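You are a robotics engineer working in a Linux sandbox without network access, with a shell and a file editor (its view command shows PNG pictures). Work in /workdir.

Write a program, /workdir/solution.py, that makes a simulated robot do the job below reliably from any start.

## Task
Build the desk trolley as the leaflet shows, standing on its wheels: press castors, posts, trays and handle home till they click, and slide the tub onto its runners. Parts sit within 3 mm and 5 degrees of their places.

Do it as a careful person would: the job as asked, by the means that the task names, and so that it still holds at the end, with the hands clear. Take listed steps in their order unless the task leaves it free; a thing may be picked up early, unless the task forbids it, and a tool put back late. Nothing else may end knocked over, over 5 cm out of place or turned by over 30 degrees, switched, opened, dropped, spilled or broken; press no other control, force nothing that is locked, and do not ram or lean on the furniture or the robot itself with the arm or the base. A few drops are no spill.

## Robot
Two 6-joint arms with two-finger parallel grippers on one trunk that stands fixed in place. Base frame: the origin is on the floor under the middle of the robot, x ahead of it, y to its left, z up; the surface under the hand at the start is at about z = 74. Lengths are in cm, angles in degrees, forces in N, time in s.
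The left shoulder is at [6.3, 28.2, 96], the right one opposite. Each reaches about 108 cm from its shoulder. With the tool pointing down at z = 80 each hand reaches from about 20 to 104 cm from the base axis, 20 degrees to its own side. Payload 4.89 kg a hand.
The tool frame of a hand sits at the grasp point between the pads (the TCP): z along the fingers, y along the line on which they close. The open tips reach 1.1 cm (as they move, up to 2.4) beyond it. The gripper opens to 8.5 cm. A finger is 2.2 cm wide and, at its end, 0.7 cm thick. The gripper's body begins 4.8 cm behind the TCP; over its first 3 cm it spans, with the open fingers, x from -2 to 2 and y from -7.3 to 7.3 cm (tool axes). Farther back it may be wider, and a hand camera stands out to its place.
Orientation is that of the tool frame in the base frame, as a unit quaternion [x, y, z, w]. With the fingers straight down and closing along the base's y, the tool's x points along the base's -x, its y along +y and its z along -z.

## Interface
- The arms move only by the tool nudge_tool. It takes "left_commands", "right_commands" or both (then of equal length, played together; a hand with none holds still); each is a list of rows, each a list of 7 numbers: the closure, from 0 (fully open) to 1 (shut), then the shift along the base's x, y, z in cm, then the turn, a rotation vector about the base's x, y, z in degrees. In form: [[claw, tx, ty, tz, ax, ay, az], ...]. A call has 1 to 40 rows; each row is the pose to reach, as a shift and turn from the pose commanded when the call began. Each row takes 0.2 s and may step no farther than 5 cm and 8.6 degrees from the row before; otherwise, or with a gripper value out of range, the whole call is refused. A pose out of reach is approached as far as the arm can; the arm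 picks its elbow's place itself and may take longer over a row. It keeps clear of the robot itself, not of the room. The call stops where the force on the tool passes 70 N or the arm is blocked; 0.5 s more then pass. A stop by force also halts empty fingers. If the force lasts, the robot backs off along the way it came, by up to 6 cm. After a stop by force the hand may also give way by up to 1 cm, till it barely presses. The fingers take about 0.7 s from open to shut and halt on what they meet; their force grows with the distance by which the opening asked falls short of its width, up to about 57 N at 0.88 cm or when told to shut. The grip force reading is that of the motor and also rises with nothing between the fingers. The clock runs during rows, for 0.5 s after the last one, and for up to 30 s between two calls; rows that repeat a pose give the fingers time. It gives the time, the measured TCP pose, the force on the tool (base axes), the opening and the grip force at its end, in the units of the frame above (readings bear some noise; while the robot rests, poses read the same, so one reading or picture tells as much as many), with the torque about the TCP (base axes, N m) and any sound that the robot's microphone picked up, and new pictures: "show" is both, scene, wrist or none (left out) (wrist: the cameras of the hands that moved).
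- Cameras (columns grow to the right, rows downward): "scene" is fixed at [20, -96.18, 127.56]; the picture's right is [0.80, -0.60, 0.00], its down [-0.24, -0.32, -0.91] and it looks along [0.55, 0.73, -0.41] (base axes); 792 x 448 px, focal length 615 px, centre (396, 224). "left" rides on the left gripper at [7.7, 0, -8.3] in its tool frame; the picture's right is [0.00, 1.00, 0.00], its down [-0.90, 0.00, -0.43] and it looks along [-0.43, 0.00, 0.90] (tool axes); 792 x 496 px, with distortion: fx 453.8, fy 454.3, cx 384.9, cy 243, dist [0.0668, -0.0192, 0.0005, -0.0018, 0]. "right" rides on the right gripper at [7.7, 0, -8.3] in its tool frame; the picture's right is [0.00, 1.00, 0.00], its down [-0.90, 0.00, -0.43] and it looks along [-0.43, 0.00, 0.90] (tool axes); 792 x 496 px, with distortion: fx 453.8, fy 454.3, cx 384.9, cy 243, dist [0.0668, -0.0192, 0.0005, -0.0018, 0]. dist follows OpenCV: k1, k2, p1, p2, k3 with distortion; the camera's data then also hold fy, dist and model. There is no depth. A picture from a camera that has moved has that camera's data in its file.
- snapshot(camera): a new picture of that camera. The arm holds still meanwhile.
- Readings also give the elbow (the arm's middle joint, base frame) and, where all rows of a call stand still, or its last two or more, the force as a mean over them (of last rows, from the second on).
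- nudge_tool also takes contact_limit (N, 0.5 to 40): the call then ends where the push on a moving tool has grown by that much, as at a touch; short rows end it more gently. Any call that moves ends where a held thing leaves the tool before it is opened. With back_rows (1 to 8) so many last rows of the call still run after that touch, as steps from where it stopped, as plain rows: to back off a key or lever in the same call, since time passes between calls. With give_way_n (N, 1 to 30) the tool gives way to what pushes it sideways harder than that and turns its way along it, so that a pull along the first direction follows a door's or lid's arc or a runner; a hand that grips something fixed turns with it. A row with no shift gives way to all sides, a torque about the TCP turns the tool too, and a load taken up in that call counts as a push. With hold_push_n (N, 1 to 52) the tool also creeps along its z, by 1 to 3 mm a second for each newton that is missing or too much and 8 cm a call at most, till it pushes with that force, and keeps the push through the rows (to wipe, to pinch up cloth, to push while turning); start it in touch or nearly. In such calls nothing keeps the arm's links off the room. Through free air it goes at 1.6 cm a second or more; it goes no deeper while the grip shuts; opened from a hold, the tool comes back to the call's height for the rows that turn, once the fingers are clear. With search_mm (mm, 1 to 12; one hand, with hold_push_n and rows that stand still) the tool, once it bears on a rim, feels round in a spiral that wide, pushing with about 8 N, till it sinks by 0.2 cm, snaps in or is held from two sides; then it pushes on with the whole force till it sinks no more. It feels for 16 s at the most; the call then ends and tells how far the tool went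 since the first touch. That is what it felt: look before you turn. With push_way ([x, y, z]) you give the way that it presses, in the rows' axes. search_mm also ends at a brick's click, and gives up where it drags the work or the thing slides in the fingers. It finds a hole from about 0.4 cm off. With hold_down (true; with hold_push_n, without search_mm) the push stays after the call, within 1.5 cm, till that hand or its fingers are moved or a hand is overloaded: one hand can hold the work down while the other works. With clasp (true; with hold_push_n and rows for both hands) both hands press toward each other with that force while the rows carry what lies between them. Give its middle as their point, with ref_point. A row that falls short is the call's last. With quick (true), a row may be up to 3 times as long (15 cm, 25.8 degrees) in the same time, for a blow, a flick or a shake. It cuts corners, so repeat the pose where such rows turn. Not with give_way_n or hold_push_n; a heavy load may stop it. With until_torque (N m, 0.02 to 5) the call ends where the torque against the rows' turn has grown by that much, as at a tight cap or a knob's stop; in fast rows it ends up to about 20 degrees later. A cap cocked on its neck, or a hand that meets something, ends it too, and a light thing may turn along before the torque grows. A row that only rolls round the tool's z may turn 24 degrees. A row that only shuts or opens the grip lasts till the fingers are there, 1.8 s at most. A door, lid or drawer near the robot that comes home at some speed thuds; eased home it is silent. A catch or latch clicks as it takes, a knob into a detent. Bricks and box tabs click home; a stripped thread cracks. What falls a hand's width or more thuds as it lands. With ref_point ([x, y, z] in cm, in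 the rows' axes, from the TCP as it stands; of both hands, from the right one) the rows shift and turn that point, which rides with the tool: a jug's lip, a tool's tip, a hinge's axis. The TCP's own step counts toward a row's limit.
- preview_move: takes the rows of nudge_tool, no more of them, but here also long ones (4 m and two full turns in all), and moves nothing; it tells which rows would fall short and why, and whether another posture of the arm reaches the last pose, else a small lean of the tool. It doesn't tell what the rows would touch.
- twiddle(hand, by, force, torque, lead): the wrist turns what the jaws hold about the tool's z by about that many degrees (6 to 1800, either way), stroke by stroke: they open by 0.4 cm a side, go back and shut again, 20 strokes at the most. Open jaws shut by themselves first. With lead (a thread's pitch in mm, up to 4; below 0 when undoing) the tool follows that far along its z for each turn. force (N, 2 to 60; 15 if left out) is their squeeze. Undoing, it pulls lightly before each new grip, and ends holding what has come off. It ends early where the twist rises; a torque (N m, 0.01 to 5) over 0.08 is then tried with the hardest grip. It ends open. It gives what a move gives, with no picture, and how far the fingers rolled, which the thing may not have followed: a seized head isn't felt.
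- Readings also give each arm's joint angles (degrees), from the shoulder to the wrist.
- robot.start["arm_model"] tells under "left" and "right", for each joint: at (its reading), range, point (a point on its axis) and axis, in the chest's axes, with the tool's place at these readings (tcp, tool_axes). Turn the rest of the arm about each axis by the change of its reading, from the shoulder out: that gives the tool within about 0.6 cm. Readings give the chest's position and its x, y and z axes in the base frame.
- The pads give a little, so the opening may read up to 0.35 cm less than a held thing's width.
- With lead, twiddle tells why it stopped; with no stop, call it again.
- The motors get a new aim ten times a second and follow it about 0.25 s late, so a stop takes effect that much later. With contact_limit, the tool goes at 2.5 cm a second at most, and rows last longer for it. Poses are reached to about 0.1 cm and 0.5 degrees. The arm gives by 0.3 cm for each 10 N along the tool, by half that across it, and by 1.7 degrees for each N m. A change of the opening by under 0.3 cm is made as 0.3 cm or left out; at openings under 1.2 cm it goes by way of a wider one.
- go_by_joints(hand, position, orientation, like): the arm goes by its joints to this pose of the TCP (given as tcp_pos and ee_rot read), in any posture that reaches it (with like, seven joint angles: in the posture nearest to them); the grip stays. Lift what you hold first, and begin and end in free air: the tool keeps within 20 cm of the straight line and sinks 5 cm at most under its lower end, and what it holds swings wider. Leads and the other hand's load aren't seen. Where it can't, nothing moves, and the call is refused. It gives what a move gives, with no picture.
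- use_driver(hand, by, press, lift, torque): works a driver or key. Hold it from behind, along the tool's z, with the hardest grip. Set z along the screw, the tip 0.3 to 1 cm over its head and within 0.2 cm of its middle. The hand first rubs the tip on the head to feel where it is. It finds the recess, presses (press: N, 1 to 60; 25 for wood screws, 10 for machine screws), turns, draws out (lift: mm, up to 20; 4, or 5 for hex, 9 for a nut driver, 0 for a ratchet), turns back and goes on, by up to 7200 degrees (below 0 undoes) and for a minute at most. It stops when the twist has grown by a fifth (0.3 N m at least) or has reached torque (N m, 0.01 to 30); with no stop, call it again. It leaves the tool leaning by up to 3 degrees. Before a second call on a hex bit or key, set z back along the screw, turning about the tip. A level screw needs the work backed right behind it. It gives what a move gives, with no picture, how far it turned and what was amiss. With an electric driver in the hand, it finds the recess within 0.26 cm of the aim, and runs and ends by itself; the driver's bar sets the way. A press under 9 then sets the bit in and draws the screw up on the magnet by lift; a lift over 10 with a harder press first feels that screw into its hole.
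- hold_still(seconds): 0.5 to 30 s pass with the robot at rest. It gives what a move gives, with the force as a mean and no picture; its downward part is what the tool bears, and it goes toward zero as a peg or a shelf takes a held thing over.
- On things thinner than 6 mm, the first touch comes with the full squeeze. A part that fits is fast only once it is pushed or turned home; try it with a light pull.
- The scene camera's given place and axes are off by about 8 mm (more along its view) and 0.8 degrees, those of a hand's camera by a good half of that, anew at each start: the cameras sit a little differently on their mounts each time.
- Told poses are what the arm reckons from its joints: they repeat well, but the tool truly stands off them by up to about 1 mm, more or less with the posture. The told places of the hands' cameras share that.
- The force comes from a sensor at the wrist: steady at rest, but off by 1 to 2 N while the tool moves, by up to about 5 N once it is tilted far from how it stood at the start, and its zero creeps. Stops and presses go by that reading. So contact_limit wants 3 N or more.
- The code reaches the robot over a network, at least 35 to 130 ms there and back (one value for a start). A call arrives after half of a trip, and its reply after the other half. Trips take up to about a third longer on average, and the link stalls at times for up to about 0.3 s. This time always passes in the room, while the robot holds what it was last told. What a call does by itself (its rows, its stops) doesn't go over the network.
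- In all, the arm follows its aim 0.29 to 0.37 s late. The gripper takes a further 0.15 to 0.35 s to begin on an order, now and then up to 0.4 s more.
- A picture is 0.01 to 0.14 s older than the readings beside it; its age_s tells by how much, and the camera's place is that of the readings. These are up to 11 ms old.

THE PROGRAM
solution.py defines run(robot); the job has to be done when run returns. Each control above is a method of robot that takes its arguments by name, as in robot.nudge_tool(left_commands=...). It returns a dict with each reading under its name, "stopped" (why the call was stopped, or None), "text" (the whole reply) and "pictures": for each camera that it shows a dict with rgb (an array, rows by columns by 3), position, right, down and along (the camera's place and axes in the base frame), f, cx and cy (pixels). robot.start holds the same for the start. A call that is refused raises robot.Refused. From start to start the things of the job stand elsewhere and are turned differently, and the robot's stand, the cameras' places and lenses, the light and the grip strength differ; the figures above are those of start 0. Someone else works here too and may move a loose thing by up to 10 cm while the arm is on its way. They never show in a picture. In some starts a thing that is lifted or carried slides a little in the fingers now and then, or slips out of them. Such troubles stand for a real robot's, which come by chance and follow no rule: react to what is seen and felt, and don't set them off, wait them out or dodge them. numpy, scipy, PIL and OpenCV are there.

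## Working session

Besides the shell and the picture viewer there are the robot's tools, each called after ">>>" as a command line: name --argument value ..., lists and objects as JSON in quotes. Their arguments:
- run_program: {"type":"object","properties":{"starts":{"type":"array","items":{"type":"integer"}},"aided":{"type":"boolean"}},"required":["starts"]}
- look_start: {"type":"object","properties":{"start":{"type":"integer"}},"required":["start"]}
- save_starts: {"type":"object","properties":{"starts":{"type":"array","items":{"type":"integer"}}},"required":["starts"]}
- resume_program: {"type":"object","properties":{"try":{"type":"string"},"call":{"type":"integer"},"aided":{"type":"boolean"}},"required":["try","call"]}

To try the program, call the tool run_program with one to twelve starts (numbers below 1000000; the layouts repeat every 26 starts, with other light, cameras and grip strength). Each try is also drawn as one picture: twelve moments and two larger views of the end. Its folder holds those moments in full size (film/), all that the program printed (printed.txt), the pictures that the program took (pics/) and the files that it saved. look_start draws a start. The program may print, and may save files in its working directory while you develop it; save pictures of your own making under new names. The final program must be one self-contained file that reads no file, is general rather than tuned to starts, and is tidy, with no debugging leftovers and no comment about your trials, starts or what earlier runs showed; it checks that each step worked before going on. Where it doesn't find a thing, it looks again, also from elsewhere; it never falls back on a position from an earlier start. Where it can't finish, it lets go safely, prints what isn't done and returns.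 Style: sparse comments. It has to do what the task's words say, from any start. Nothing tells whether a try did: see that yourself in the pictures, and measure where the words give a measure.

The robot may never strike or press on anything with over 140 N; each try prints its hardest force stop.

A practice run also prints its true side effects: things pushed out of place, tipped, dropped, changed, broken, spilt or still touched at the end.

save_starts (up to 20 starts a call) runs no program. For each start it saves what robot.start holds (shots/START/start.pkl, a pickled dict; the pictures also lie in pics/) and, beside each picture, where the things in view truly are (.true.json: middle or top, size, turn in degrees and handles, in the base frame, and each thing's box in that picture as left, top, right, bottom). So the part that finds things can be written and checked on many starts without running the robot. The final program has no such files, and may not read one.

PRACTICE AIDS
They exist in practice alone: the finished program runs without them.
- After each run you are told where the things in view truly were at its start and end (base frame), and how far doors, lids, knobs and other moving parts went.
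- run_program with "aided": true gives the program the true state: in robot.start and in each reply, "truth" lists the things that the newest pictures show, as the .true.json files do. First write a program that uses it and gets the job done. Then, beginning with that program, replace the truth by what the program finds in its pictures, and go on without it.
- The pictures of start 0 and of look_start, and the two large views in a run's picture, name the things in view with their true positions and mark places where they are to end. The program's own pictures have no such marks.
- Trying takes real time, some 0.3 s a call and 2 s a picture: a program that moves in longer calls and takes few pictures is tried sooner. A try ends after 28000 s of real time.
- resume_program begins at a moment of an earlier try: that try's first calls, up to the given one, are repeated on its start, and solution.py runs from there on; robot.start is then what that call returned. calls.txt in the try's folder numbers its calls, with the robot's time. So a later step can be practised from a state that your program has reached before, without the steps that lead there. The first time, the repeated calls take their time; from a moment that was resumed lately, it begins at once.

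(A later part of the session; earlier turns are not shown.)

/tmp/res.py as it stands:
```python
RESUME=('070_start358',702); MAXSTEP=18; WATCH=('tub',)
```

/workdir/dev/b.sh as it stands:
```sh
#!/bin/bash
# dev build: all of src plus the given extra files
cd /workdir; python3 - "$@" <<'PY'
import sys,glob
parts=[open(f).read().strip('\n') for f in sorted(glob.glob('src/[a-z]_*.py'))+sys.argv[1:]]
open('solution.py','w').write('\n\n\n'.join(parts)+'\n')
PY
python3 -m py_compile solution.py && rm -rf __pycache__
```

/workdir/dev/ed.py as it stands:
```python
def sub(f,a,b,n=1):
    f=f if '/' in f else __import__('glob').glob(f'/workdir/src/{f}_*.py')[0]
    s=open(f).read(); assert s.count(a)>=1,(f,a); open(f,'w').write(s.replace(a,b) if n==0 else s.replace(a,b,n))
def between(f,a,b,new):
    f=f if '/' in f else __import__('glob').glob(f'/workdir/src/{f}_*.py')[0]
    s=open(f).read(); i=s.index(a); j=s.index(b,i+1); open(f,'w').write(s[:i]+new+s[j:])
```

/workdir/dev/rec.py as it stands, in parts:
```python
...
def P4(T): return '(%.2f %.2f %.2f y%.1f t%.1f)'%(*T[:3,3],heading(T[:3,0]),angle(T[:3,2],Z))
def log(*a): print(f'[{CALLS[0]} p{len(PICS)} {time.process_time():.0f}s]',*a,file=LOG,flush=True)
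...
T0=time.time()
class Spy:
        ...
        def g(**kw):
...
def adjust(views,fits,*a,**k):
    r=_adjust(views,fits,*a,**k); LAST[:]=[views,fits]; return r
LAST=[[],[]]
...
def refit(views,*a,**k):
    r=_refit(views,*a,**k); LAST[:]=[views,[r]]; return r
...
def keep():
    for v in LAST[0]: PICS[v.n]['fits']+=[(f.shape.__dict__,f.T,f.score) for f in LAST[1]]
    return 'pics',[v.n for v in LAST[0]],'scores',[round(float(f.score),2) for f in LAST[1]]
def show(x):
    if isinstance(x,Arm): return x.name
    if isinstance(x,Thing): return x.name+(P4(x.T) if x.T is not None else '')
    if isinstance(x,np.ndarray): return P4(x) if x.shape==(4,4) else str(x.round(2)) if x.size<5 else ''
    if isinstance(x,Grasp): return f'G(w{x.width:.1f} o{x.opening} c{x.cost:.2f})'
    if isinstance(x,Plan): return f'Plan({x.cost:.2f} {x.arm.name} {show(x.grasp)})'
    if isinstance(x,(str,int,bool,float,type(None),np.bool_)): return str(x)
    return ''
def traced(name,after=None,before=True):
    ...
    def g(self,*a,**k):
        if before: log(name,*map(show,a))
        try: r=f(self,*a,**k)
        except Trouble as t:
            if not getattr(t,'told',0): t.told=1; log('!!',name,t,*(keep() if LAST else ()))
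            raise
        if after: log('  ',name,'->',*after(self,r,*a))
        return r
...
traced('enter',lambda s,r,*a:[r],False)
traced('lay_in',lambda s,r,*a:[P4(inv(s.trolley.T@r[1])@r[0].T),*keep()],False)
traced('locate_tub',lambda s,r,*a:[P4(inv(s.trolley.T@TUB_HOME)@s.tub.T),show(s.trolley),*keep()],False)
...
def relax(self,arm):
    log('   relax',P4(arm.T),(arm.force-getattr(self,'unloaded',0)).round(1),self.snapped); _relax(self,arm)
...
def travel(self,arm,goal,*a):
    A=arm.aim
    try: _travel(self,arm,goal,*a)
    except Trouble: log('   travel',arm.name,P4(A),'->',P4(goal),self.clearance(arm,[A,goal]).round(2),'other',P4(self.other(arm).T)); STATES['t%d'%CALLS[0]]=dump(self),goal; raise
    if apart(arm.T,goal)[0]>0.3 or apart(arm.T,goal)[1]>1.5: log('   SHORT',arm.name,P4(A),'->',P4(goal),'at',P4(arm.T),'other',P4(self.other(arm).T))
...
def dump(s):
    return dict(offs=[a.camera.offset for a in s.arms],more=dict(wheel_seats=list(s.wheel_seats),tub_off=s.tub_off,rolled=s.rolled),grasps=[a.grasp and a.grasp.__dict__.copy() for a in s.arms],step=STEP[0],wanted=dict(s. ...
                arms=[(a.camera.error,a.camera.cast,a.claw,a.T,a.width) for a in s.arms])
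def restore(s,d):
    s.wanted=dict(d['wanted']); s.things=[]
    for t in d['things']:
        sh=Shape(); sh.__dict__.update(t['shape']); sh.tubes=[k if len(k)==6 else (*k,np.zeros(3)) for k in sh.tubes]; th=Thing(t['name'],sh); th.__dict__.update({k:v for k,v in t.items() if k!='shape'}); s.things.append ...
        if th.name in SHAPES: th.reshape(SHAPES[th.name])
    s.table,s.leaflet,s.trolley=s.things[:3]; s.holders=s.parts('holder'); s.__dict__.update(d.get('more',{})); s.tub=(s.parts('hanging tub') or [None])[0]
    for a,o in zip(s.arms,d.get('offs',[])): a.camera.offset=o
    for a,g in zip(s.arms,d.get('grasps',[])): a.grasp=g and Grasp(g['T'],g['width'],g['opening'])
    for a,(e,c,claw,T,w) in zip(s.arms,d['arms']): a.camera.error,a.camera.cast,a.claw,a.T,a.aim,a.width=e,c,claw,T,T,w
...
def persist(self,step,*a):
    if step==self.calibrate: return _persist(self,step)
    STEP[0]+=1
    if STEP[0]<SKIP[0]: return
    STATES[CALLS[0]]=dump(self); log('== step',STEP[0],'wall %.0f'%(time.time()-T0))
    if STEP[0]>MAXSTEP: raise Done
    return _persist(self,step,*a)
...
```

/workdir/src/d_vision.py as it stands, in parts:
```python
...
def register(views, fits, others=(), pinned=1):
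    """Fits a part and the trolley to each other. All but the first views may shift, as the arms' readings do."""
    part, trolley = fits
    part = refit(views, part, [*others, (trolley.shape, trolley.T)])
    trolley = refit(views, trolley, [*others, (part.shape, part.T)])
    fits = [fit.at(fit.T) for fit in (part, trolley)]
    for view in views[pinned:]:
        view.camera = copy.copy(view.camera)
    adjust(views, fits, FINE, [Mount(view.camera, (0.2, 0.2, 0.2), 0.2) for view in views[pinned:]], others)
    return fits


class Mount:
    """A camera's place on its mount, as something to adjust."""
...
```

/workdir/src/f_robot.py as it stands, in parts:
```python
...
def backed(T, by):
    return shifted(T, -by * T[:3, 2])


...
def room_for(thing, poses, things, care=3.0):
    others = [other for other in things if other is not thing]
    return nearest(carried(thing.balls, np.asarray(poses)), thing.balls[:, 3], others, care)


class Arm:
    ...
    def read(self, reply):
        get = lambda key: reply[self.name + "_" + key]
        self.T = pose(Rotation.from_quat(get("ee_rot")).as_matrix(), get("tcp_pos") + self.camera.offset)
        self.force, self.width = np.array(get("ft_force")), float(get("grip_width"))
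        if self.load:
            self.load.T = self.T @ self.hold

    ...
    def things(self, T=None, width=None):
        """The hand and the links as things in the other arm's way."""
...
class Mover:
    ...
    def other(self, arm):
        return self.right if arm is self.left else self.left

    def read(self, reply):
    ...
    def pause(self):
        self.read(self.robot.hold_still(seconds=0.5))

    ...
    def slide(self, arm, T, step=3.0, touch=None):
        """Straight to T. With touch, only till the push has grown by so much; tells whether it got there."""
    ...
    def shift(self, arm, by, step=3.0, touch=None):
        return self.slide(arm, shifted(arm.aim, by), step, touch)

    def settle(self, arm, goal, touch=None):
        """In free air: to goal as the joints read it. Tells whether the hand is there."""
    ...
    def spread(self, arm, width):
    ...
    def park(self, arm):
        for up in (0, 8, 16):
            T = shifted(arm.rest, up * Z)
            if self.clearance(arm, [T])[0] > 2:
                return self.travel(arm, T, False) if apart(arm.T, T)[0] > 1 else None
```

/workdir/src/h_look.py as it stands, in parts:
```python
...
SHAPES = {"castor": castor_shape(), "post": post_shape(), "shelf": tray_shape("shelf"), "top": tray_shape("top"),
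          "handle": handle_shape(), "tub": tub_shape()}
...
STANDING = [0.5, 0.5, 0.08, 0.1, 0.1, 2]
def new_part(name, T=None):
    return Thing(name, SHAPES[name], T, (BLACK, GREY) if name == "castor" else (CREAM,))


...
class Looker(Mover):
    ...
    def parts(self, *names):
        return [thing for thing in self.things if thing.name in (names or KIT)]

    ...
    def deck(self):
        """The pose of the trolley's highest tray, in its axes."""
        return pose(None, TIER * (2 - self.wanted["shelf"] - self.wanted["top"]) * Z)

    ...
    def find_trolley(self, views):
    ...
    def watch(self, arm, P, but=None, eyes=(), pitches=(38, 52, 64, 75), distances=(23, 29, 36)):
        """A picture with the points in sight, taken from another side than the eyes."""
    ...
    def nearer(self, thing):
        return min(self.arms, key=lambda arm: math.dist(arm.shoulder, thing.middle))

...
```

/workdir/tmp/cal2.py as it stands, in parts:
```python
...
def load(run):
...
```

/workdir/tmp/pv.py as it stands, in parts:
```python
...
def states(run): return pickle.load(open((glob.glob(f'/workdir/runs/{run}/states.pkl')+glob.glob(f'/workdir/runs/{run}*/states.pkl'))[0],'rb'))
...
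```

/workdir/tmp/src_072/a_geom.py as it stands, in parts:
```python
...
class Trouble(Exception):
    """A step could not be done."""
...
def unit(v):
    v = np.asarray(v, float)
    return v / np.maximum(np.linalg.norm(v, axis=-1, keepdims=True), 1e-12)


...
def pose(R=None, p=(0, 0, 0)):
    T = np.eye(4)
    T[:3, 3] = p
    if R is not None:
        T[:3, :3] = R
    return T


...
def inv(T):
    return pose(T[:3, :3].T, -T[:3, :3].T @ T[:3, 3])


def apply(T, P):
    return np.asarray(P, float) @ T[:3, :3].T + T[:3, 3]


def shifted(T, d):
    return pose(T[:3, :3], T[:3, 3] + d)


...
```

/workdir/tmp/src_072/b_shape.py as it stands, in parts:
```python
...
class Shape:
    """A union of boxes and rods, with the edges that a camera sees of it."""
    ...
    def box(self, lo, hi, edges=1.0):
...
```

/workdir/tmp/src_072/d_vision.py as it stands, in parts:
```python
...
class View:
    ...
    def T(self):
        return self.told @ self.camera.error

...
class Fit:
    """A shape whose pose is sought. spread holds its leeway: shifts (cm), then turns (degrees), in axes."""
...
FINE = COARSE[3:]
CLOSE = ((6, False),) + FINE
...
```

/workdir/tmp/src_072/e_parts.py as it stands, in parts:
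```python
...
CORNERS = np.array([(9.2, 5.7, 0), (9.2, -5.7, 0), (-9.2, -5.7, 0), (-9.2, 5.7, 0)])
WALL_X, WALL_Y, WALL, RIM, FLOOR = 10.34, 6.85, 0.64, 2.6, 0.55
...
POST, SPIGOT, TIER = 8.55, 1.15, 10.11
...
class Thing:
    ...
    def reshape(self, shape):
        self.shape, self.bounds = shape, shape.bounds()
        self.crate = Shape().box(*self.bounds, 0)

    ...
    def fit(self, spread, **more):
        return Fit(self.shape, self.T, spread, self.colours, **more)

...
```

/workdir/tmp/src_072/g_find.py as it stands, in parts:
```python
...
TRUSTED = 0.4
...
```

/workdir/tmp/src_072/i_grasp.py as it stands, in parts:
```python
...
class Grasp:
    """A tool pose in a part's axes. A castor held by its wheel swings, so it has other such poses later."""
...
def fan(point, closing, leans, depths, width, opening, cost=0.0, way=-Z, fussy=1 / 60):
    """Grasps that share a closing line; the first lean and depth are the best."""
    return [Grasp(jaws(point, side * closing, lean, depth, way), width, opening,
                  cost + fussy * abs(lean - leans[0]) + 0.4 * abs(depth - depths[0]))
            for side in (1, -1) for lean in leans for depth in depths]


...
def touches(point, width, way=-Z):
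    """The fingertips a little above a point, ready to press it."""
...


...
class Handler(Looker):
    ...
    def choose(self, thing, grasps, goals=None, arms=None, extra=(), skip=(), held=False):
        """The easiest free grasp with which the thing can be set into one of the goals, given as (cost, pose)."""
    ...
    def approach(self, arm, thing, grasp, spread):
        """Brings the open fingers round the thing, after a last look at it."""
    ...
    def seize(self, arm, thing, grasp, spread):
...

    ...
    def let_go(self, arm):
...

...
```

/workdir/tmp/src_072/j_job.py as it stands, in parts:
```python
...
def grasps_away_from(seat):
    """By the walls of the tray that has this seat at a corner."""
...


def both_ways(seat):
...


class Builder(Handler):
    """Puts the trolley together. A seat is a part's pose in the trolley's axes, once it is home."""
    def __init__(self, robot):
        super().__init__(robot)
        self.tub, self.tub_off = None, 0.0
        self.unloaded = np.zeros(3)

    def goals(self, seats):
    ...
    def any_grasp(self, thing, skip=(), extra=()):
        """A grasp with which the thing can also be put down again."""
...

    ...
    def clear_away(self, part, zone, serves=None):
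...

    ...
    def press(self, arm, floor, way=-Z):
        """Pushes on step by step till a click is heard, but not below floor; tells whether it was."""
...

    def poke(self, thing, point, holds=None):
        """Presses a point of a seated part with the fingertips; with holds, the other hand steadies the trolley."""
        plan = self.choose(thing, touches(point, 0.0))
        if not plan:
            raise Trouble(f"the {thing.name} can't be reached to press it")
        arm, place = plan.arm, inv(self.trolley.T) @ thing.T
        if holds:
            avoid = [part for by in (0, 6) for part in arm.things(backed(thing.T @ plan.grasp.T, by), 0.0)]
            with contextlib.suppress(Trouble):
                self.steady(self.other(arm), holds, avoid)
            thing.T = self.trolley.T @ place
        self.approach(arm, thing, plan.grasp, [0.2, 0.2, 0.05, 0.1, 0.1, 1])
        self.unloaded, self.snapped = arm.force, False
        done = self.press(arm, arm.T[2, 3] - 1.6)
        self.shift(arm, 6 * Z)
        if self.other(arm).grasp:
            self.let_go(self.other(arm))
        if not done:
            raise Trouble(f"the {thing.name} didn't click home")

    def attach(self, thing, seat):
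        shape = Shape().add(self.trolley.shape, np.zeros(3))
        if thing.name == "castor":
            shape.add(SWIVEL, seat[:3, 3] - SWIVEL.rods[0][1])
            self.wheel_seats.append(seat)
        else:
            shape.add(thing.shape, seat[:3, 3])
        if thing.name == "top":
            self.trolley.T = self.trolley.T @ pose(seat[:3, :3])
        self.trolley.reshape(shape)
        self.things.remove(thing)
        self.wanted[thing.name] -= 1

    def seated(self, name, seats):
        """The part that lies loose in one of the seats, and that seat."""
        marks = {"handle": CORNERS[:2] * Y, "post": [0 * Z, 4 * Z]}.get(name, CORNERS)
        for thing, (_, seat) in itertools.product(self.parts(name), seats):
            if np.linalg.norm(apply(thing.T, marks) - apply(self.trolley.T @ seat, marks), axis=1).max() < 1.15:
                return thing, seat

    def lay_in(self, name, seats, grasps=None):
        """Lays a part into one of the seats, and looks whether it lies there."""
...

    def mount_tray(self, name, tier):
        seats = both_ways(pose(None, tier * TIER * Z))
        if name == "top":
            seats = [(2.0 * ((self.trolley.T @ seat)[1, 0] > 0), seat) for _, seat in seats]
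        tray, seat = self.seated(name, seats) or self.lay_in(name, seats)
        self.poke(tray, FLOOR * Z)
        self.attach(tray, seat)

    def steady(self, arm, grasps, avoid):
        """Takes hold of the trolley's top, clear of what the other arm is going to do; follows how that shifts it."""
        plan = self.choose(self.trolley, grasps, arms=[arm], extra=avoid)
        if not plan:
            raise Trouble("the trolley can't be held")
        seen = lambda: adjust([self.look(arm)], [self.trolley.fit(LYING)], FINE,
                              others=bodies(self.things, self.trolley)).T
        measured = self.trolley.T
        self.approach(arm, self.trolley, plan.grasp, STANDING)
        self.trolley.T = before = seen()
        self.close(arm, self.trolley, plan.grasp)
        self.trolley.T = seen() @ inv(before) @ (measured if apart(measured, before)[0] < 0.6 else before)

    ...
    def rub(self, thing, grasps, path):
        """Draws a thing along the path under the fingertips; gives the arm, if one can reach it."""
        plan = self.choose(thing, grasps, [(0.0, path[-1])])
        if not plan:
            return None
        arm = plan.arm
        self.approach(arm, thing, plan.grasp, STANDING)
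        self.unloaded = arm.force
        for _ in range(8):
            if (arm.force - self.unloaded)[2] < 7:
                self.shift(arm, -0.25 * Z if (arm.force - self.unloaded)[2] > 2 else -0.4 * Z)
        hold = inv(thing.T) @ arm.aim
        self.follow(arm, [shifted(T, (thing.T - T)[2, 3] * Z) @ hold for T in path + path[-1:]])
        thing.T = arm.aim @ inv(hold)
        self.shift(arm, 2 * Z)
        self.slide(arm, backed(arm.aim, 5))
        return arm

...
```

```bash
cd /workdir; cat > dev/e40.py <<'E'
def _leans(s, arm, bare, tier=1):
    P = apply(s.trolley.T, np.vstack([CORNERS + (tier * TIER + RIM + z) * Z for z in (0, POST)]))
    views = []
    for _ in range(3):
        views.append(s.watch(arm, P, s.trolley, [v.eye for v in views], (52, 64, 75), (29, 34)))
    s.trolley.T = refit(views, s.trolley.fit(STANDING)).T
    posts = [Fit(SHAPES['post'], s.trolley.T @ pose(None, c + (tier * TIER + RIM) * Z), [.03, .03, .05, 2, 2, .01]) for c in CORNERS]
    fs = [Fit(bare.shape, s.trolley.T, STANDING)] + posts
    for v in views[1:]: v.camera = copy.copy(v.camera)
    adjust(views, fs, ((8, False),) + CLOSE + FINE, [Mount(v.camera, (.2, .2, .2), .2) for v in views[1:]])
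    keep()
    out = [(apply(inv(fs[0].T) @ f.T, POST * Z) - c - (tier * TIER + RIM + POST) * Z).round(2) for c, f in zip(CORNERS, posts)]
    log('LEAN', arm.name, *out, P4(s.trolley.T)); return out

def build(s):
    s.persist(s.calibrate)
    for k, d in pickle.load(open('/workdir/tmp/states/cam_072_start367.pkl', 'rb')).items(): getattr(s, k).camera.__dict__.update(d)
    s.pause()
    d = pickle.load(open('/workdir/runs/072_start367/states.pkl', 'rb'))[777]['things'][2]
    bare = Thing('bare', Shape().box((0,0,0),(1,1,1))); sh = Shape(); sh.__dict__.update(d['shape']); bare.reshape(sh)
    for arm in (s.left, s.right): out = _leans(s, arm, bare)
    s.park(s.right)
    k = int(np.argmax([np.linalg.norm(o[:2]) for o in out])); c = CORNERS[k]
    seat = pose(None, c + (TIER + RIM) * Z)
    # grip the post at its top, closing along the trolley's long axis; the other hand holds the shelf
    grasps = [Grasp(seat @ g.T, 2.0, 3.6, g.cost) for g in fan((POST - 1.2) * Z, X, (0, 20, -20, 30, -30), (0.8,), 2.0, 3.6)]
    plan = s.choose(s.trolley, grasps, arms=[s.right]); arm = plan.arm
    s.steady(s.left, grasps_away_from(seat), [p for by in (0, 6) for p in arm.things(backed(s.trolley.T @ plan.grasp.T, by), 3.6)])
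    s.seize(arm, s.trolley, plan.grasp, STANDING)
    s.pause(); f0, fl, T0 = arm.force, s.left.force, arm.T
    way = -unit(s.trolley.T[:3, :3] @ (out[k] * (1, 1, 0)))
    for n in range(5):
        s.shift(arm, 0.3 * way); s.pause()
        log('PUSH', n, (arm.T - T0)[:3, 3].round(2), (arm.force - f0).round(1), (s.left.force - fl).round(1), P4(s.left.T))
        if np.linalg.norm(arm.force - f0) > 15: break
    s.slide(arm, T0); s.let_go(arm); s.let_go(s.left); s.park(s.right)
    _leans(s, s.left, bare)
    post = new_part('post', s.trolley.T @ seat)
    plan = s.choose(post, touches(POST * Z, 0.0), skip=[]); arm = plan.arm
    s.spread(arm, 0); s.travel(arm, backed(post.T @ plan.grasp.T, 5)); s.settle(arm, post.T @ plan.grasp.T)
    s.unloaded, s.snapped = arm.force, False
    s.press(arm, arm.T[2, 3] - 1.6); s.shift(arm, 6 * Z); s.park(arm)
    _leans(s, s.left, bare)
    raise Done
Builder.build = build
E
echo "RESUME=('072_start367',889)" > /tmp/res.py; dev/b.sh dev/rec.py /tmp/res.py dev/e40.py
```

```text
(no output)
```

>>> resume_program --try "072_start367" --call 889

```text
start 367: the program ran to its end; ended at 1661 s after 88 calls; force stops 0; side effects: none; picture: runs/073_start367/film.png
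truly, at the start (base frame, cm): desk trolley base middle [81.5, -6.5, 75.3], turned -90.0 degrees; small hanging tub middle [69.8, -50.0, 75.8], turned 84.0 degrees; small castor middle [63.5, -6.1, 74.7], turned 136.0 degrees; small castor middle [69.2, -17.7, 74.7], turned -13.0 degrees; short post middle [66.6, 38.8, 79.5], turned -96.0 degrees; short post middle [66.1, 33.8, 79.5], turned -96.0 degrees; short post middle [65.5, 28.9, 79.5], turned -96.0 degrees; short post middle [64.9, 23.9, 79.5], turned -96.0 degrees; desk trolley shelf middle [91.0, 33.7, 75.3], turned -139.0 degrees; desk trolley top middle [92.1, -41.1, 75.8], turned -17.0 degrees; small push handle middle [95.2, 1.0, 75.7], turned 163.0 degrees; short post middle [72.0, 38.2, 79.5], turned -96.0 degrees; short post middle [71.4, 33.2, 79.5], turned -96.0 degrees; short post middle [70.9, 28.3, 79.5], turned -96.0 degrees; short post middle [70.3, 23.3, 79.5], turned -96.0 degrees; castor block middle [69.5, -27.0, 74.8], turned -90.0 degrees
truly, at the end (base frame, cm): desk trolley base middle [78.9, -6.0, 80.4], turned 91.0 degrees; small hanging tub middle [69.8, -50.0, 75.8], turned 84.0 degrees; small castor middle [84.8, -15.1, 78.2], turned -38.0 degrees; small castor middle [73.4, -15.3, 78.2], turned -140.0 degrees; small castor middle [73.1, 3.1, 78.2], turned 137.0 degrees; short post middle [73.1, 3.1, 95.5], turned 27.0 degrees; short post middle [84.8, -15.1, 95.5], turned -16.0 degrees; short post middle [73.1, 3.1, 85.4], turned -23.0 degrees; short post middle [73.4, -15.3, 85.4], turned 173.0 degrees; desk trolley shelf middle [78.9, -6.0, 90.5], turned -89.0 degrees; desk trolley top middle [92.1, -41.1, 75.8], turned -17.0 degrees; small push handle middle [93.7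, -25.2, 75.7], turned 88.0 degrees; short post middle [84.5, 3.3, 95.5], turned -113.0 degrees; short post middle [73.4, -15.3, 95.5], turned 130.0 degrees; short post middle [84.5, 3.3, 85.4], turned -5.0 degrees; short post middle [84.8, -15.1, 85.4], turned -139.0 degrees
truly, parts that move: small castor wheel turns from 0 (shut) to 360 (open) degrees: -1 at the start, -208.2 to 94.2 on the way, 7.8 at the end; small castor hood turns from 0 (shut) to 360 (open) degrees: -0 at the start, -128.7 to 100.5 on the way, 10.3 at the end; small castor hood turns from 0 (shut) to 360 (open) degrees: -139.8 at the start, -140.7 to -139.6 on the way, -140.7 at the end; small castor hood turns from 0 (shut) to 360 (open) degrees: 94.8 at the start, 93.1 to 95.7 on the way, 95.3 at the end; small castor hood turns from 0 (shut) to 360 (open) degrees: 23.1 at the start, 23.1 to 23.1 on the way, 23.1 at the end; small castor hood turns from 0 (shut) to 360 (open) degrees: 21.8 at the start, 19.9 to 21.8 on the way, 19.9 at the end; small castor hood turns from 0 (shut) to 360 (open) degrees: 22.2 at the start, 22.2 to 22.4 on the way, 22.4 at the end; small castor hood turns from 0 (shut) to 360 (open) degrees: 97 at the start, 97 to 97.3 on the way, 97.3 at the end
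```

```bash
cd /workdir; grep -E "LEAN|PUSH|relax|heard|!!|Error|close" runs/073_start367/log.txt | cut -c1-200
```

```text
[898 p3 2s] LEAN left [-0.01 -0.01 -0.  ] [-0.34  0.11  0.07] [ 0.01 -0.01  0.03] [0.08 0.05 0.01] (78.69 -5.89 79.14 y-88.8 t0.1)
[905 p6 4s] LEAN right [-0.    0.01  0.03] [-0.34  0.12 -0.01] [0.01 0.02 0.05] [0.07 0.01 0.03] (78.67 -5.89 79.15 y-89.0 t0.0)
[918 p8 4s]    close -> 0.65
[927 p10 5s]    close -> 1.99
[930 p10 5s] PUSH 0 [-0.04 -0.17  0.03] [0.1 3.3 1. ] [ 0.4 -3.  -0.4] (72.06 -3.20 93.13 y90.9 t170.2)
[932 p10 5s] PUSH 1 [-0.19 -0.37 -0.02] [1.2 5.9 0.3] [-0.7 -5.6 -0.5] (72.01 -3.32 93.12 y90.7 t170.3)
[934 p10 5s] PUSH 2 [-0.26 -0.61  0.01] [1.6 7.8 0.8] [-0.8 -8.2 -0.6] (71.98 -3.39 93.12 y90.6 t170.3)
[936 p10 5s] PUSH 3 [-0.32 -0.78  0.  ] [ 1.5 11.3  1.1] [ -1.1 -10.6  -0.6] (71.96 -3.48 93.13 y90.6 t170.1)
[938 p10 5s] PUSH 4 [-0.43 -0.96  0.03] [ 1.8 13.1 -0.2] [ -1.2 -12.5  -0.4] (71.91 -3.59 93.13 y90.2 t170.1)
[952 p13 6s] LEAN left [-0.01  0.01  0.03] [0.06 0.05 0.05] [-0.01  0.04 -0.01] [0.03 0.02 0.01] (78.66 -5.89 79.15 y-89.0 t0.1)
[968 p13 6s]    relax (73.29 -15.17 102.61 y91.1 t178.5) [-1.4 -1.7 56.6] False
[977 p16 7s] LEAN left [-0.01 -0.    0.03] [ 0.01 -0.05  0.01] [-0.03  0.04  0.01] [0.02 0.01 0.01] (78.96 -5.97 79.15 y-88.9 t0.0)
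```

```bash
cd /workdir
python3 - <<'E'
s=open('/workdir/dev/e40.py').read()
i=s.index("    for arm in (s.left, s.right): out")
s=s[:i]+'''    out = _leans(s, s.left, bare)
    k = int(np.argmax([np.linalg.norm(o[:2]) for o in out])); c = CORNERS[k]
    seat = pose(None, c + (TIER + RIM) * Z)
    global HARDEST
    for HARDEST in (12, 25, 45):
        post = new_part('post', s.trolley.T @ shifted(seat, out[k] * (1, 1, 0)))
        plan = s.choose(post, touches(POST * Z, 0.0), arms=[s.right]); arm = plan.arm
        s.spread(arm, 0); s.travel(arm, backed(post.T @ plan.grasp.T, 5)); s.settle(arm, post.T @ plan.grasp.T)
        s.unloaded, s.snapped = arm.force, False
        s.press(arm, arm.T[2, 3] - 1.6); s.shift(arm, 6 * Z); s.park(arm)
        out = _leans(s, s.left, bare)
    raise Done
Builder.build = build
'''
open('/workdir/dev/e41.py','w').write(s)
E
dev/b.sh dev/rec.py /tmp/res.py dev/e41.py
```

```text
(no output)
```

>>> resume_program --try "072_start367" --call 889

```text
start 367: the program ran to its end; ended at 1638 s after 70 calls; force stops 0; side effects: none; picture: runs/074_start367/film.png
truly, at the start (base frame, cm): desk trolley base middle [81.5, -6.5, 75.3], turned -90.0 degrees; small hanging tub middle [69.8, -50.0, 75.8], turned 84.0 degrees; small castor middle [63.5, -6.1, 74.7], turned 136.0 degrees; small castor middle [69.2, -17.7, 74.7], turned -13.0 degrees; short post middle [66.6, 38.8, 79.5], turned -96.0 degrees; short post middle [66.1, 33.8, 79.5], turned -96.0 degrees; short post middle [65.5, 28.9, 79.5], turned -96.0 degrees; short post middle [64.9, 23.9, 79.5], turned -96.0 degrees; desk trolley shelf middle [91.0, 33.7, 75.3], turned -139.0 degrees; desk trolley top middle [92.1, -41.1, 75.8], turned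 -17.0 degrees; small push handle middle [95.2, 1.0, 75.7], turned 163.0 degrees; short post middle [72.0, 38.2, 79.5], turned -96.0 degrees; short post middle [71.4, 33.2, 79.5], turned -96.0 degrees; short post middle [70.9, 28.3, 79.5], turned -96.0 degrees; short post middle [70.3, 23.3, 79.5], turned -96.0 degrees; castor block middle [69.5, -27.0, 74.8], turned -90.0 degrees
truly, at the end (base frame, cm): desk trolley base middle [79.0, -5.5, 80.4], turned 91.0 degrees; small hanging tub middle [69.8, -50.0, 75.8], turned 84.0 degrees; small castor middle [84.9, -14.6, 78.2], turned -38.0 degrees; small castor middle [73.5, -14.8, 78.2], turned -139.0 degrees; small castor middle [73.1, 3.6, 78.2], turned 138.0 degrees; short post middle [73.1, 3.6, 95.5], turned 27.0 degrees; short post middle [84.9, -14.6, 95.5], turned -16.0 degrees; short post middle [73.1, 3.6, 85.4], turned -23.0 degrees; short post middle [73.5, -14.8, 85.4], turned 173.0 degrees; desk trolley shelf middle [79.0, -5.5, 90.5], turned -89.0 degrees; desk trolley top middle [92.1, -41.1, 75.8], turned -17.0 degrees; small push handle middle [93.7, -25.2, 75.7], turned 88.0 degrees; short post middle [84.5, 3.8, 95.5], turned -112.0 degrees; short post middle [73.5, -14.8, 95.5], turned 130.0 degrees; short post middle [84.5, 3.8, 85.4], turned -5.0 degrees; short post middle [84.9, -14.6, 85.4], turned -139.0 degrees
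truly, parts that move: small castor hood turns from 0 (shut) to 360 (open) degrees: 23.1 at the start, 18 to 94.8 on the way, 18 at the end; small castor wheel turns from 0 (shut) to 360 (open) degrees: -0.3 at the start, -12.7 to 43.3 on the way, -5.3 at the end; small castor hood turns from 0 (shut) to 360 (open) degrees: 23.1 at the start, 22.9 to 23.1 on the way, 22.9 at the end; small castor hood turns from 0 (shut) to 360 (open) degrees: 94.8 at the start, 93.6 to 94.8 on the way, 93.6 at the end; small castor wheel turns from 0 (shut) to 360 (open) degrees: -0.3 at the start, -0.9 to -0.3 on the way, -0.9 at the end; small castor wheel turns from 0 (shut) to 360 (open) degrees: 43.3 at the start, 43.1 to 43.3 on the way, 43.1 at the end; small castor hood turns from 0 (shut) to 360 (open) degrees: 91.9 at the start, 91.9 to 91.9 on the way, 91.9 at the end; small castor wheel turns from 0 (shut) to 360 (open) degrees: 40.1 at the start, 40.1 to 40.1 on the way, 40.1 at the end
```

```bash
cd /workdir; grep -E "LEAN|PUSH|relax|heard|!!|Error|close" runs/074_start367/log.txt | cut -c1-200
```

```text
[898 p3 2s] LEAN left [-0.   -0.03  0.02] [-0.35  0.07  0.08] [ 0.01 -0.02  0.04] [0.09 0.04 0.02] (78.66 -5.91 79.17 y-88.7 t0.1)
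[907 p3 2s]    relax (73.34 -14.87 102.69 y91.1 t179.6) [ 0.2  0.1 17.3] False
[916 p6 3s] LEAN left [-0.03 -0.06  0.01] [-0.02  0.24  0.01] [ 0.01 -0.02  0.03] [ 0.08 -0.03  0.03] (78.47 -5.59 79.17 y-88.8 t0.2)
[927 p6 3s]    relax (73.28 -14.88 102.64 y91.1 t179.5) [-1.1 -1.2 29.5] False
[936 p9 4s] LEAN left [0.01 0.02 0.  ] [-0.08  0.03  0.01] [-0.05  0.05  0.03] [ 0.07  0.06 -0.  ] (78.69 -5.53 79.16 y-88.3 t0.1)
[950 p9 4s]    relax (73.41 -14.78 102.60 y91.5 t178.5) [-1.4 -1.2 49.2] False
[959 p12 5s] LEAN left [-0.02 -0.01  0.04] [-0.01 -0.06  0.02] [ 0.02 -0.    0.03] [0.07 0.03 0.02] (78.99 -5.50 79.16 y-88.6 t0.1)
```

```bash
cd /workdir; PYTHONPATH=dev python3 - <<'E'
from ed import *
sub('d','''    for view in views[pinned:]:
        view.camera = copy.copy(view.camera)
    adjust(views, fits, FINE, [Mount(view.camera, (0.2, 0.2, 0.2), 0.2) for view in views[pinned:]], others)
    return fits
''','''    adjust(views, fits, FINE, loosened(views[pinned:]), others)
    return fits


def loosened(views):
    """Gives each view a mount of its own."""
    for view in views:
        view.camera = copy.copy(view.camera)
    return [Mount(view.camera, (0.2, 0.2, 0.2), 0.2) for view in views]
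''')
sub('j','''        self.tub, self.tub_off = None, 0.0
        self.unloaded = np.zeros(3)
''','''        self.without_posts = self.trolley.shape
        self.tub, self.tub_off = None, 0.0
        self.unloaded = np.zeros(3)
''')
between('j','    def poke(','    def attach(','''    def bear_on(self, arm, force):
        for _ in range(8):
            push = (arm.force - self.unloaded)[2]
            if push < force:
                self.shift(arm, -0.25 * Z if push > 2 else -0.4 * Z)

    def point_at(self, thing, point, holds=None):
        """Brings the shut fingertips over a point of a part; with holds, the other hand steadies the trolley."""
        plan = self.choose(thing, touches(point, 0.0))
        if not plan:
            raise Trouble(f"the {thing.name} can't be reached to press it")
        arm, place = plan.arm, inv(self.trolley.T) @ thing.T
        if holds:
            avoid = [part for by in (0, 6) for part in arm.things(backed(thing.T @ plan.grasp.T, by), 0.0)]
            with contextlib.suppress(Trouble):
                self.steady(self.other(arm), holds, avoid)
            thing.T = self.trolley.T @ place
        self.approach(arm, thing, plan.grasp, [0.2, 0.2, 0.05, 0.1, 0.1, 1])
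        self.unloaded, self.snapped = arm.force, False
        return arm

    def hands_off(self, arm):
        self.shift(arm, 6 * Z)
        if self.other(arm).grasp:
            self.let_go(self.other(arm))

    def poke(self, thing, point, holds=None):
        """Presses a seated part home with the fingertips."""
        arm = self.point_at(thing, point, holds)
        done = self.press(arm, arm.T[2, 3] - 1.6)
        self.hands_off(arm)
        if not done:
            raise Trouble(f"the {thing.name} didn't click home")

''')
sub('j','''        self.trolley.reshape(shape)
''','''        if thing.name != "post":
            self.without_posts = shape
        self.trolley.reshape(shape)
''')
sub('j','''        for thing, (_, seat) in itertools.product(self.parts(name), seats):
            if np.linalg.norm(apply(thing.T, marks) - apply(self.trolley.T @ seat, marks), axis=1).max() < 1.15:
''','''        play = 1.15 if name in ("handle", "post") else 0.8
        for thing, (_, seat) in itertools.product(self.parts(name), seats):
            if np.linalg.norm(apply(thing.T, marks) - apply(self.trolley.T @ seat, marks), axis=1).max() < play:
''')
between('j','    def mount_tray(','    def steady(','''    def leaning_posts(self):
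        """The seats of the open posts whose tops stand off their places, each with how far."""
        seats = [self.deck @ pose(None, corner + RIM * Z) for corner in CORNERS]
        P = np.vstack([apply(self.trolley.T @ seat, [0 * Z, POST * Z]) for seat in seats])
        arm, views = self.nearer(self.trolley), []
        for _ in range(3):
            views.append(self.watch(arm, P, self.trolley, [view.eye for view in views], (52, 64, 75), (29, 34)))
        self.find_trolley(views)
        below = Fit(self.without_posts, self.trolley.T, STANDING)
        posts = [Fit(SHAPES["post"], self.trolley.T @ seat, [0.03, 0.03, 0.05, 2, 2, 0.01]) for seat in seats]
        adjust(views, [below, *posts], ((8, False),) + CLOSE + FINE, loosened(views[1:]))
        leans = [apply(inv(below.T @ seat) @ post.T, POST * Z) * (1, 1, 0) for seat, post in zip(seats, posts)]
        return [(seat, lean) for seat, lean, post in zip(seats, leans, posts)
                if post.score > TRUSTED and np.linalg.norm(lean) > 0.14]

    def right_posts(self):
        """Posts have play in their sockets: draws the leaning ones upright, so that a tray fits over all four."""
        for _ in range(3):
            leaning = self.leaning_posts()
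            if not leaning:
                break
            for seat, lean in leaning:
                arm = self.point_at(self.trolley, apply(seat, POST * Z + lean), grasps_away_from(seat))
                self.bear_on(arm, 5)
                self.shift(arm, -self.trolley.T[:3, :3] @ lean)
                self.bear_on(arm, 20)
                self.relax(arm)
                self.hands_off(arm)

    def mount_tray(self, name, tier):
        seats = both_ways(pose(None, tier * TIER * Z))
        if name == "top":
            seats = [(2.0 * ((self.trolley.T @ seat)[1, 0] > 0), seat) for _, seat in seats]
        if not self.seated(name, seats):
            for tray in self.parts(name):
                if room_for(tray, [tray.T], [self.trolley])[0] < 0 and self.any_grasp(tray):
                    self.clear_away(tray, self.trolley)
            self.right_posts()
        tray, seat = self.seated(name, seats) or self.lay_in(name, seats)
        self.poke(tray, FLOOR * Z)
        self.attach(tray, seat)

''')
sub('j','''        for _ in range(8):
            if (arm.force - self.unloaded)[2] < 7:
                self.shift(arm, -0.25 * Z if (arm.force - self.unloaded)[2] > 2 else -0.4 * Z)
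''','''        self.bear_on(arm, 7)
''')
sub('dev/rec.py',"traced('lay_in'","traced('leaning_posts',lambda s,r:[*[(apply(inv(LAST[1][0].T)@f.T,POST*Z)-c-(s.deck[2,3]+RIM+POST)*Z).round(2) for c,f in zip(CORNERS,LAST[1][1:])],len(r),show(s.trolley),*keep()],False)\ntraced('bear_on',lambda s,r,arm,f:[P4(arm.T),(arm.force-s.unloaded).round(1)],False)\ntraced('lay_in'")
sub('dev/rec.py',"return dict(offs=","return dict(bare=dict(s.without_posts.__dict__),offs=")
sub('dev/rec.py',"    for a,o in zip(s.arms,d.get('offs',[]))","    if 'bare' in d: s.without_posts=Shape(); s.without_posts.__dict__.update(d['bare'])\n    for a,o in zip(s.arms,d.get('offs',[]))")
E
grep -n "def leaning" src/*.py
cat > dev/e42.py <<'E'
_restore=restore
def restore(s,d):
    _restore(s,d); run=RESUME[0]
    for k, c in pickle.load(open(f'/workdir/tmp/states/cam_{run}.pkl', 'rb')).items(): getattr(s, k).camera.__dict__.update(c)
    st=pickle.load(open(f'/workdir/runs/{run}/states.pkl','rb'))
    e=[v for k,v in st.items() if isinstance(k,int) and v['step']==d['step']-4][0]
    s.without_posts=Shape(); s.without_posts.__dict__.update(e['things'][2]['shape'])
E
echo "RESUME=('072_start367',889); MAXSTEP=15" > /tmp/res.py; dev/b.sh dev/rec.py /tmp/res.py dev/e42.py
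```

```text
src/c_kin.py:82:def leaning(yaw, lean=0.0):
src/j_job.py:292:    def leaning_posts(self):
```

```bash
cd /workdir; ls; wc -l src/*.py; cat dev/b.sh; cat /tmp/res.py; grep -n "def right_posts" -A60 src/*.py | head -120
```

```text
dev
pics
runs
shots
solution.py
src
start0
tmp
   120 src/a_geom.py
   148 src/b_shape.py
    91 src/c_kin.py
   310 src/d_vision.py
   157 src/e_parts.py
   299 src/f_robot.py
   415 src/g_find.py
   273 src/h_look.py
   358 src/i_grasp.py
   638 src/j_job.py
  2809 total
#!/bin/bash
# dev build: all of src plus the given extra files
cd /workdir; python3 - "$@" <<'PY'
import sys,glob
parts=[open(f).read().strip('\n') for f in sorted(glob.glob('src/[a-z]_*.py'))+sys.argv[1:]]
open('solution.py','w').write('\n\n\n'.join(parts)+'\n')
PY
python3 -m py_compile solution.py && rm -rf __pycache__
RESUME=('072_start367',889); MAXSTEP=15
src/j_job.py:307:    def right_posts(self):
src/j_job.py-308-        """Posts have play in their sockets: draws the leaning ones upright, so that a tray fits over all four."""
src/j_job.py-309-        for _ in range(3):
src/j_job.py-310-            leaning = self.leaning_posts()
src/j_job.py-311-            if not leaning:
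src/j_job.py-312-                break
src/j_job.py-313-            for seat, lean in leaning:
src/j_job.py-314-                arm = self.point_at(self.trolley, apply(seat, POST * Z + lean), grasps_away_from(seat))
src/j_job.py-315-                self.bear_on(arm, 5)
src/j_job.py-316-                self.shift(arm, -self.trolley.T[:3, :3] @ lean)
src/j_job.py-317-                self.bear_on(arm, 20)
src/j_job.py-318-                self.relax(arm)
src/j_job.py-319-                self.hands_off(arm)
src/j_job.py-320-
src/j_job.py-321-    def mount_tray(self, name, tier):
src/j_job.py-322-        seats = both_ways(pose(None, tier * TIER * Z))
src/j_job.py-323-        if name == "top":
src/j_job.py-324-            seats = [(2.0 * ((self.trolley.T @ seat)[1, 0] > 0), seat) for _, seat in seats]
src/j_job.py-325-        if not self.seated(name, seats):
src/j_job.py-326-            for tray in self.parts(name):
src/j_job.py-327-                if room_for(tray, [tray.T], [self.trolley])[0] < 0 and self.any_grasp(tray):
src/j_job.py-328-                    self.clear_away(tray, self.trolley)
src/j_job.py-329-            self.right_posts()
src/j_job.py-330-        tray, seat = self.seated(name, seats) or self.lay_in(name, seats)
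src/j_job.py-331-        self.poke(tray, FLOOR * Z)
src/j_job.py-332-        self.attach(tray, seat)
src/j_job.py-333-
src/j_job.py-334-    def steady(self, arm, grasps, avoid):
src/j_job.py-335-        """Takes hold of the trolley's top, clear of what the other arm is going to do; follows how that shifts it."""
src/j_job.py-336-        plan = self.choose(self.trolley, grasps, arms=[arm], extra=avoid)
src/j_job.py-337-        if not plan:
src/j_job.py-338-            raise Trouble("the trolley can't be held")
src/j_job.py-339-        seen = lambda: adjust([self.look(arm)], [self.trolley.fit(LYING)], FINE,
src/j_job.py-340-                              others=bodies(self.things, self.trolley)).T
src/j_job.py-341-        measured = self.trolley.T
src/j_job.py-342-        self.approach(arm, self.trolley, plan.grasp, STANDING)
src/j_job.py-343-        self.trolley.T = before = seen()
src/j_job.py-344-        self.close(arm, self.trolley, plan.grasp)
src/j_job.py-345-        self.trolley.T = seen() @ inv(before) @ (measured if apart(measured, before)[0] < 0.6 else before)
src/j_job.py-346-
src/j_job.py-347-    def mount_handle(self):
src/j_job.py-348-        seats = [(0.0, HANDLE_SEAT)]
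src/j_job.py-349-        handle, seat = self.seated("handle", seats) or self.lay_in("handle", seats, BAR_GRASPS)
src/j_job.py-350-        outward = self.trolley.T[:3, 0]
src/j_job.py-351-        arm = self.left if outward[1] > 0 else self.right
src/j_job.py-352-        for inward in (0.4, 0.25, 0.55):
src/j_job.py-353-            plan = self.choose(handle, bar_grasps((0, 15), (10, 0, -10, 25), (0,), (1.0,)), arms=[arm])
src/j_job.py-354-            if not plan:
src/j_job.py-355-                break
src/j_job.py-356-            if not self.other(arm).grasp:
src/j_job.py-357-                self.steady(self.other(arm), END_GRASPS, arm.things(handle.T @ plan.grasp.T, 3.4))
src/j_job.py-358-            self.seize(arm, handle, plan.grasp, [0.3, 0.3, 0.1, 2, 2, 1])
src/j_job.py-359-            self.unloaded, self.snapped = arm.force, False
src/j_job.py-360-            start = arm.aim
src/j_job.py-361-            done = self.press(arm, arm.T[2, 3] - 1.0, -Z - inward * outward)
src/j_job.py-362-            self.slide(arm, start)
src/j_job.py-363-            self.let_go(arm)
src/j_job.py-364-            if done:
src/j_job.py-365-                self.let_go(self.other(arm))
src/j_job.py-366-                return self.attach(handle, seat)
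src/j_job.py-367-        raise Trouble("the handle didn't click home")
```

>>> resume_program --try "072_start367" --call 889

```text
start 367: the program ran to its end; ended at 1781 s after 155 calls; force stops 0; side effects: none; picture: runs/075_start367/film.png
truly, at the start (base frame, cm): desk trolley base middle [81.5, -6.5, 75.3], turned -90.0 degrees; small hanging tub middle [69.8, -50.0, 75.8], turned 84.0 degrees; small castor middle [63.5, -6.1, 74.7], turned 136.0 degrees; small castor middle [69.2, -17.7, 74.7], turned -13.0 degrees; short post middle [66.6, 38.8, 79.5], turned -96.0 degrees; short post middle [66.1, 33.8, 79.5], turned -96.0 degrees; short post middle [65.5, 28.9, 79.5], turned -96.0 degrees; short post middle [64.9, 23.9, 79.5], turned -96.0 degrees; desk trolley shelf middle [91.0, 33.7, 75.3], turned -139.0 degrees; desk trolley top middle [92.1, -41.1, 75.8], turned -17.0 degrees; small push handle middle [95.2, 1.0, 75.7], turned 163.0 degrees; short post middle [72.0, 38.2, 79.5], turned -96.0 degrees; short post middle [71.4, 33.2, 79.5], turned -96.0 degrees; short post middle [70.9, 28.3, 79.5], turned -96.0 degrees; short post middle [70.3, 23.3, 79.5], turned -96.0 degrees; castor block middle [69.5, -27.0, 74.8], turned -90.0 degrees
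truly, at the end (base frame, cm): desk trolley base middle [78.9, -5.9, 80.4], turned 91.0 degrees; small hanging tub middle [69.8, -50.0, 75.8], turned 84.0 degrees; short post middle [73.0, 3.2, 95.5], turned 27.0 degrees; short post middle [84.8, -15.0, 95.5], turned -16.0 degrees; short post middle [73.0, 3.2, 85.4], turned -23.0 degrees; short post middle [73.4, -15.2, 85.4], turned 173.0 degrees; desk trolley shelf middle [78.9, -5.9, 90.5], turned -89.0 degrees; desk trolley top middle [78.9, -5.9, 100.1], turned -89.0 degrees; small push handle middle [93.7, -25.2, 75.7], turned 88.0 degrees; short post middle [84.4, 3.4, 95.5], turned -113.0 degrees; short post middle [73.4, -15.2, 95.5], turned 131.0 degrees; small castor hood middle [72.9, -14.7, 76.2], turned to 83.7 degrees (shut 0.0, open 360.0); small castor hood middle [72.6, 3.8, 76.2], turned to 9.8 degrees (shut 0.0, open 360.0); small castor wheel middle [72.7, -14.6, 75.5], turned to 49.2 degrees (shut 0.0, open 360.0); small castor wheel middle [72.5, 3.9, 75.5], turned to 3.1 degrees (shut 0.0, open 360.0); handle block middle [72.0, 10.5, 74.9], turned -90.0 degrees
truly, parts that move: small castor hood turns from 0 (shut) to 360 (open) degrees: 23.1 at the start, -143.9 to 94.8 on the way, 90.8 at the end; small castor wheel turns from 0 (shut) to 360 (open) degrees: -0.3 at the start, -204.1 to 46.2 on the way, 46.2 at the end; small castor hood turns from 0 (shut) to 360 (open) degrees: 23.1 at the start, 23.1 to 23.1 on the way, 23.1 at the end; small castor hood turns from 0 (shut) to 360 (open) degrees: 94.8 at the start, 94.8 to 94.8 on the way, 94.8 at the end; small castor hood turns from 0 (shut) to 360 (open) degrees: 19.7 at the start, 17.3 to 19.9 on the way, 19.3 at the end; small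 castor hood turns from 0 (shut) to 360 (open) degrees: 91.9 at the start, 88.6 to 91.9 on the way, 90.7 at the end; small castor wheel turns from 0 (shut) to 360 (open) degrees: 44.9 at the start, 44.9 to 44.9 on the way, 44.9 at the end; small castor wheel turns from 0 (shut) to 360 (open) degrees: 0.6 at the start, 0.4 to 1.3 on the way, 1.3 at the end
there is no free way for the arm
```

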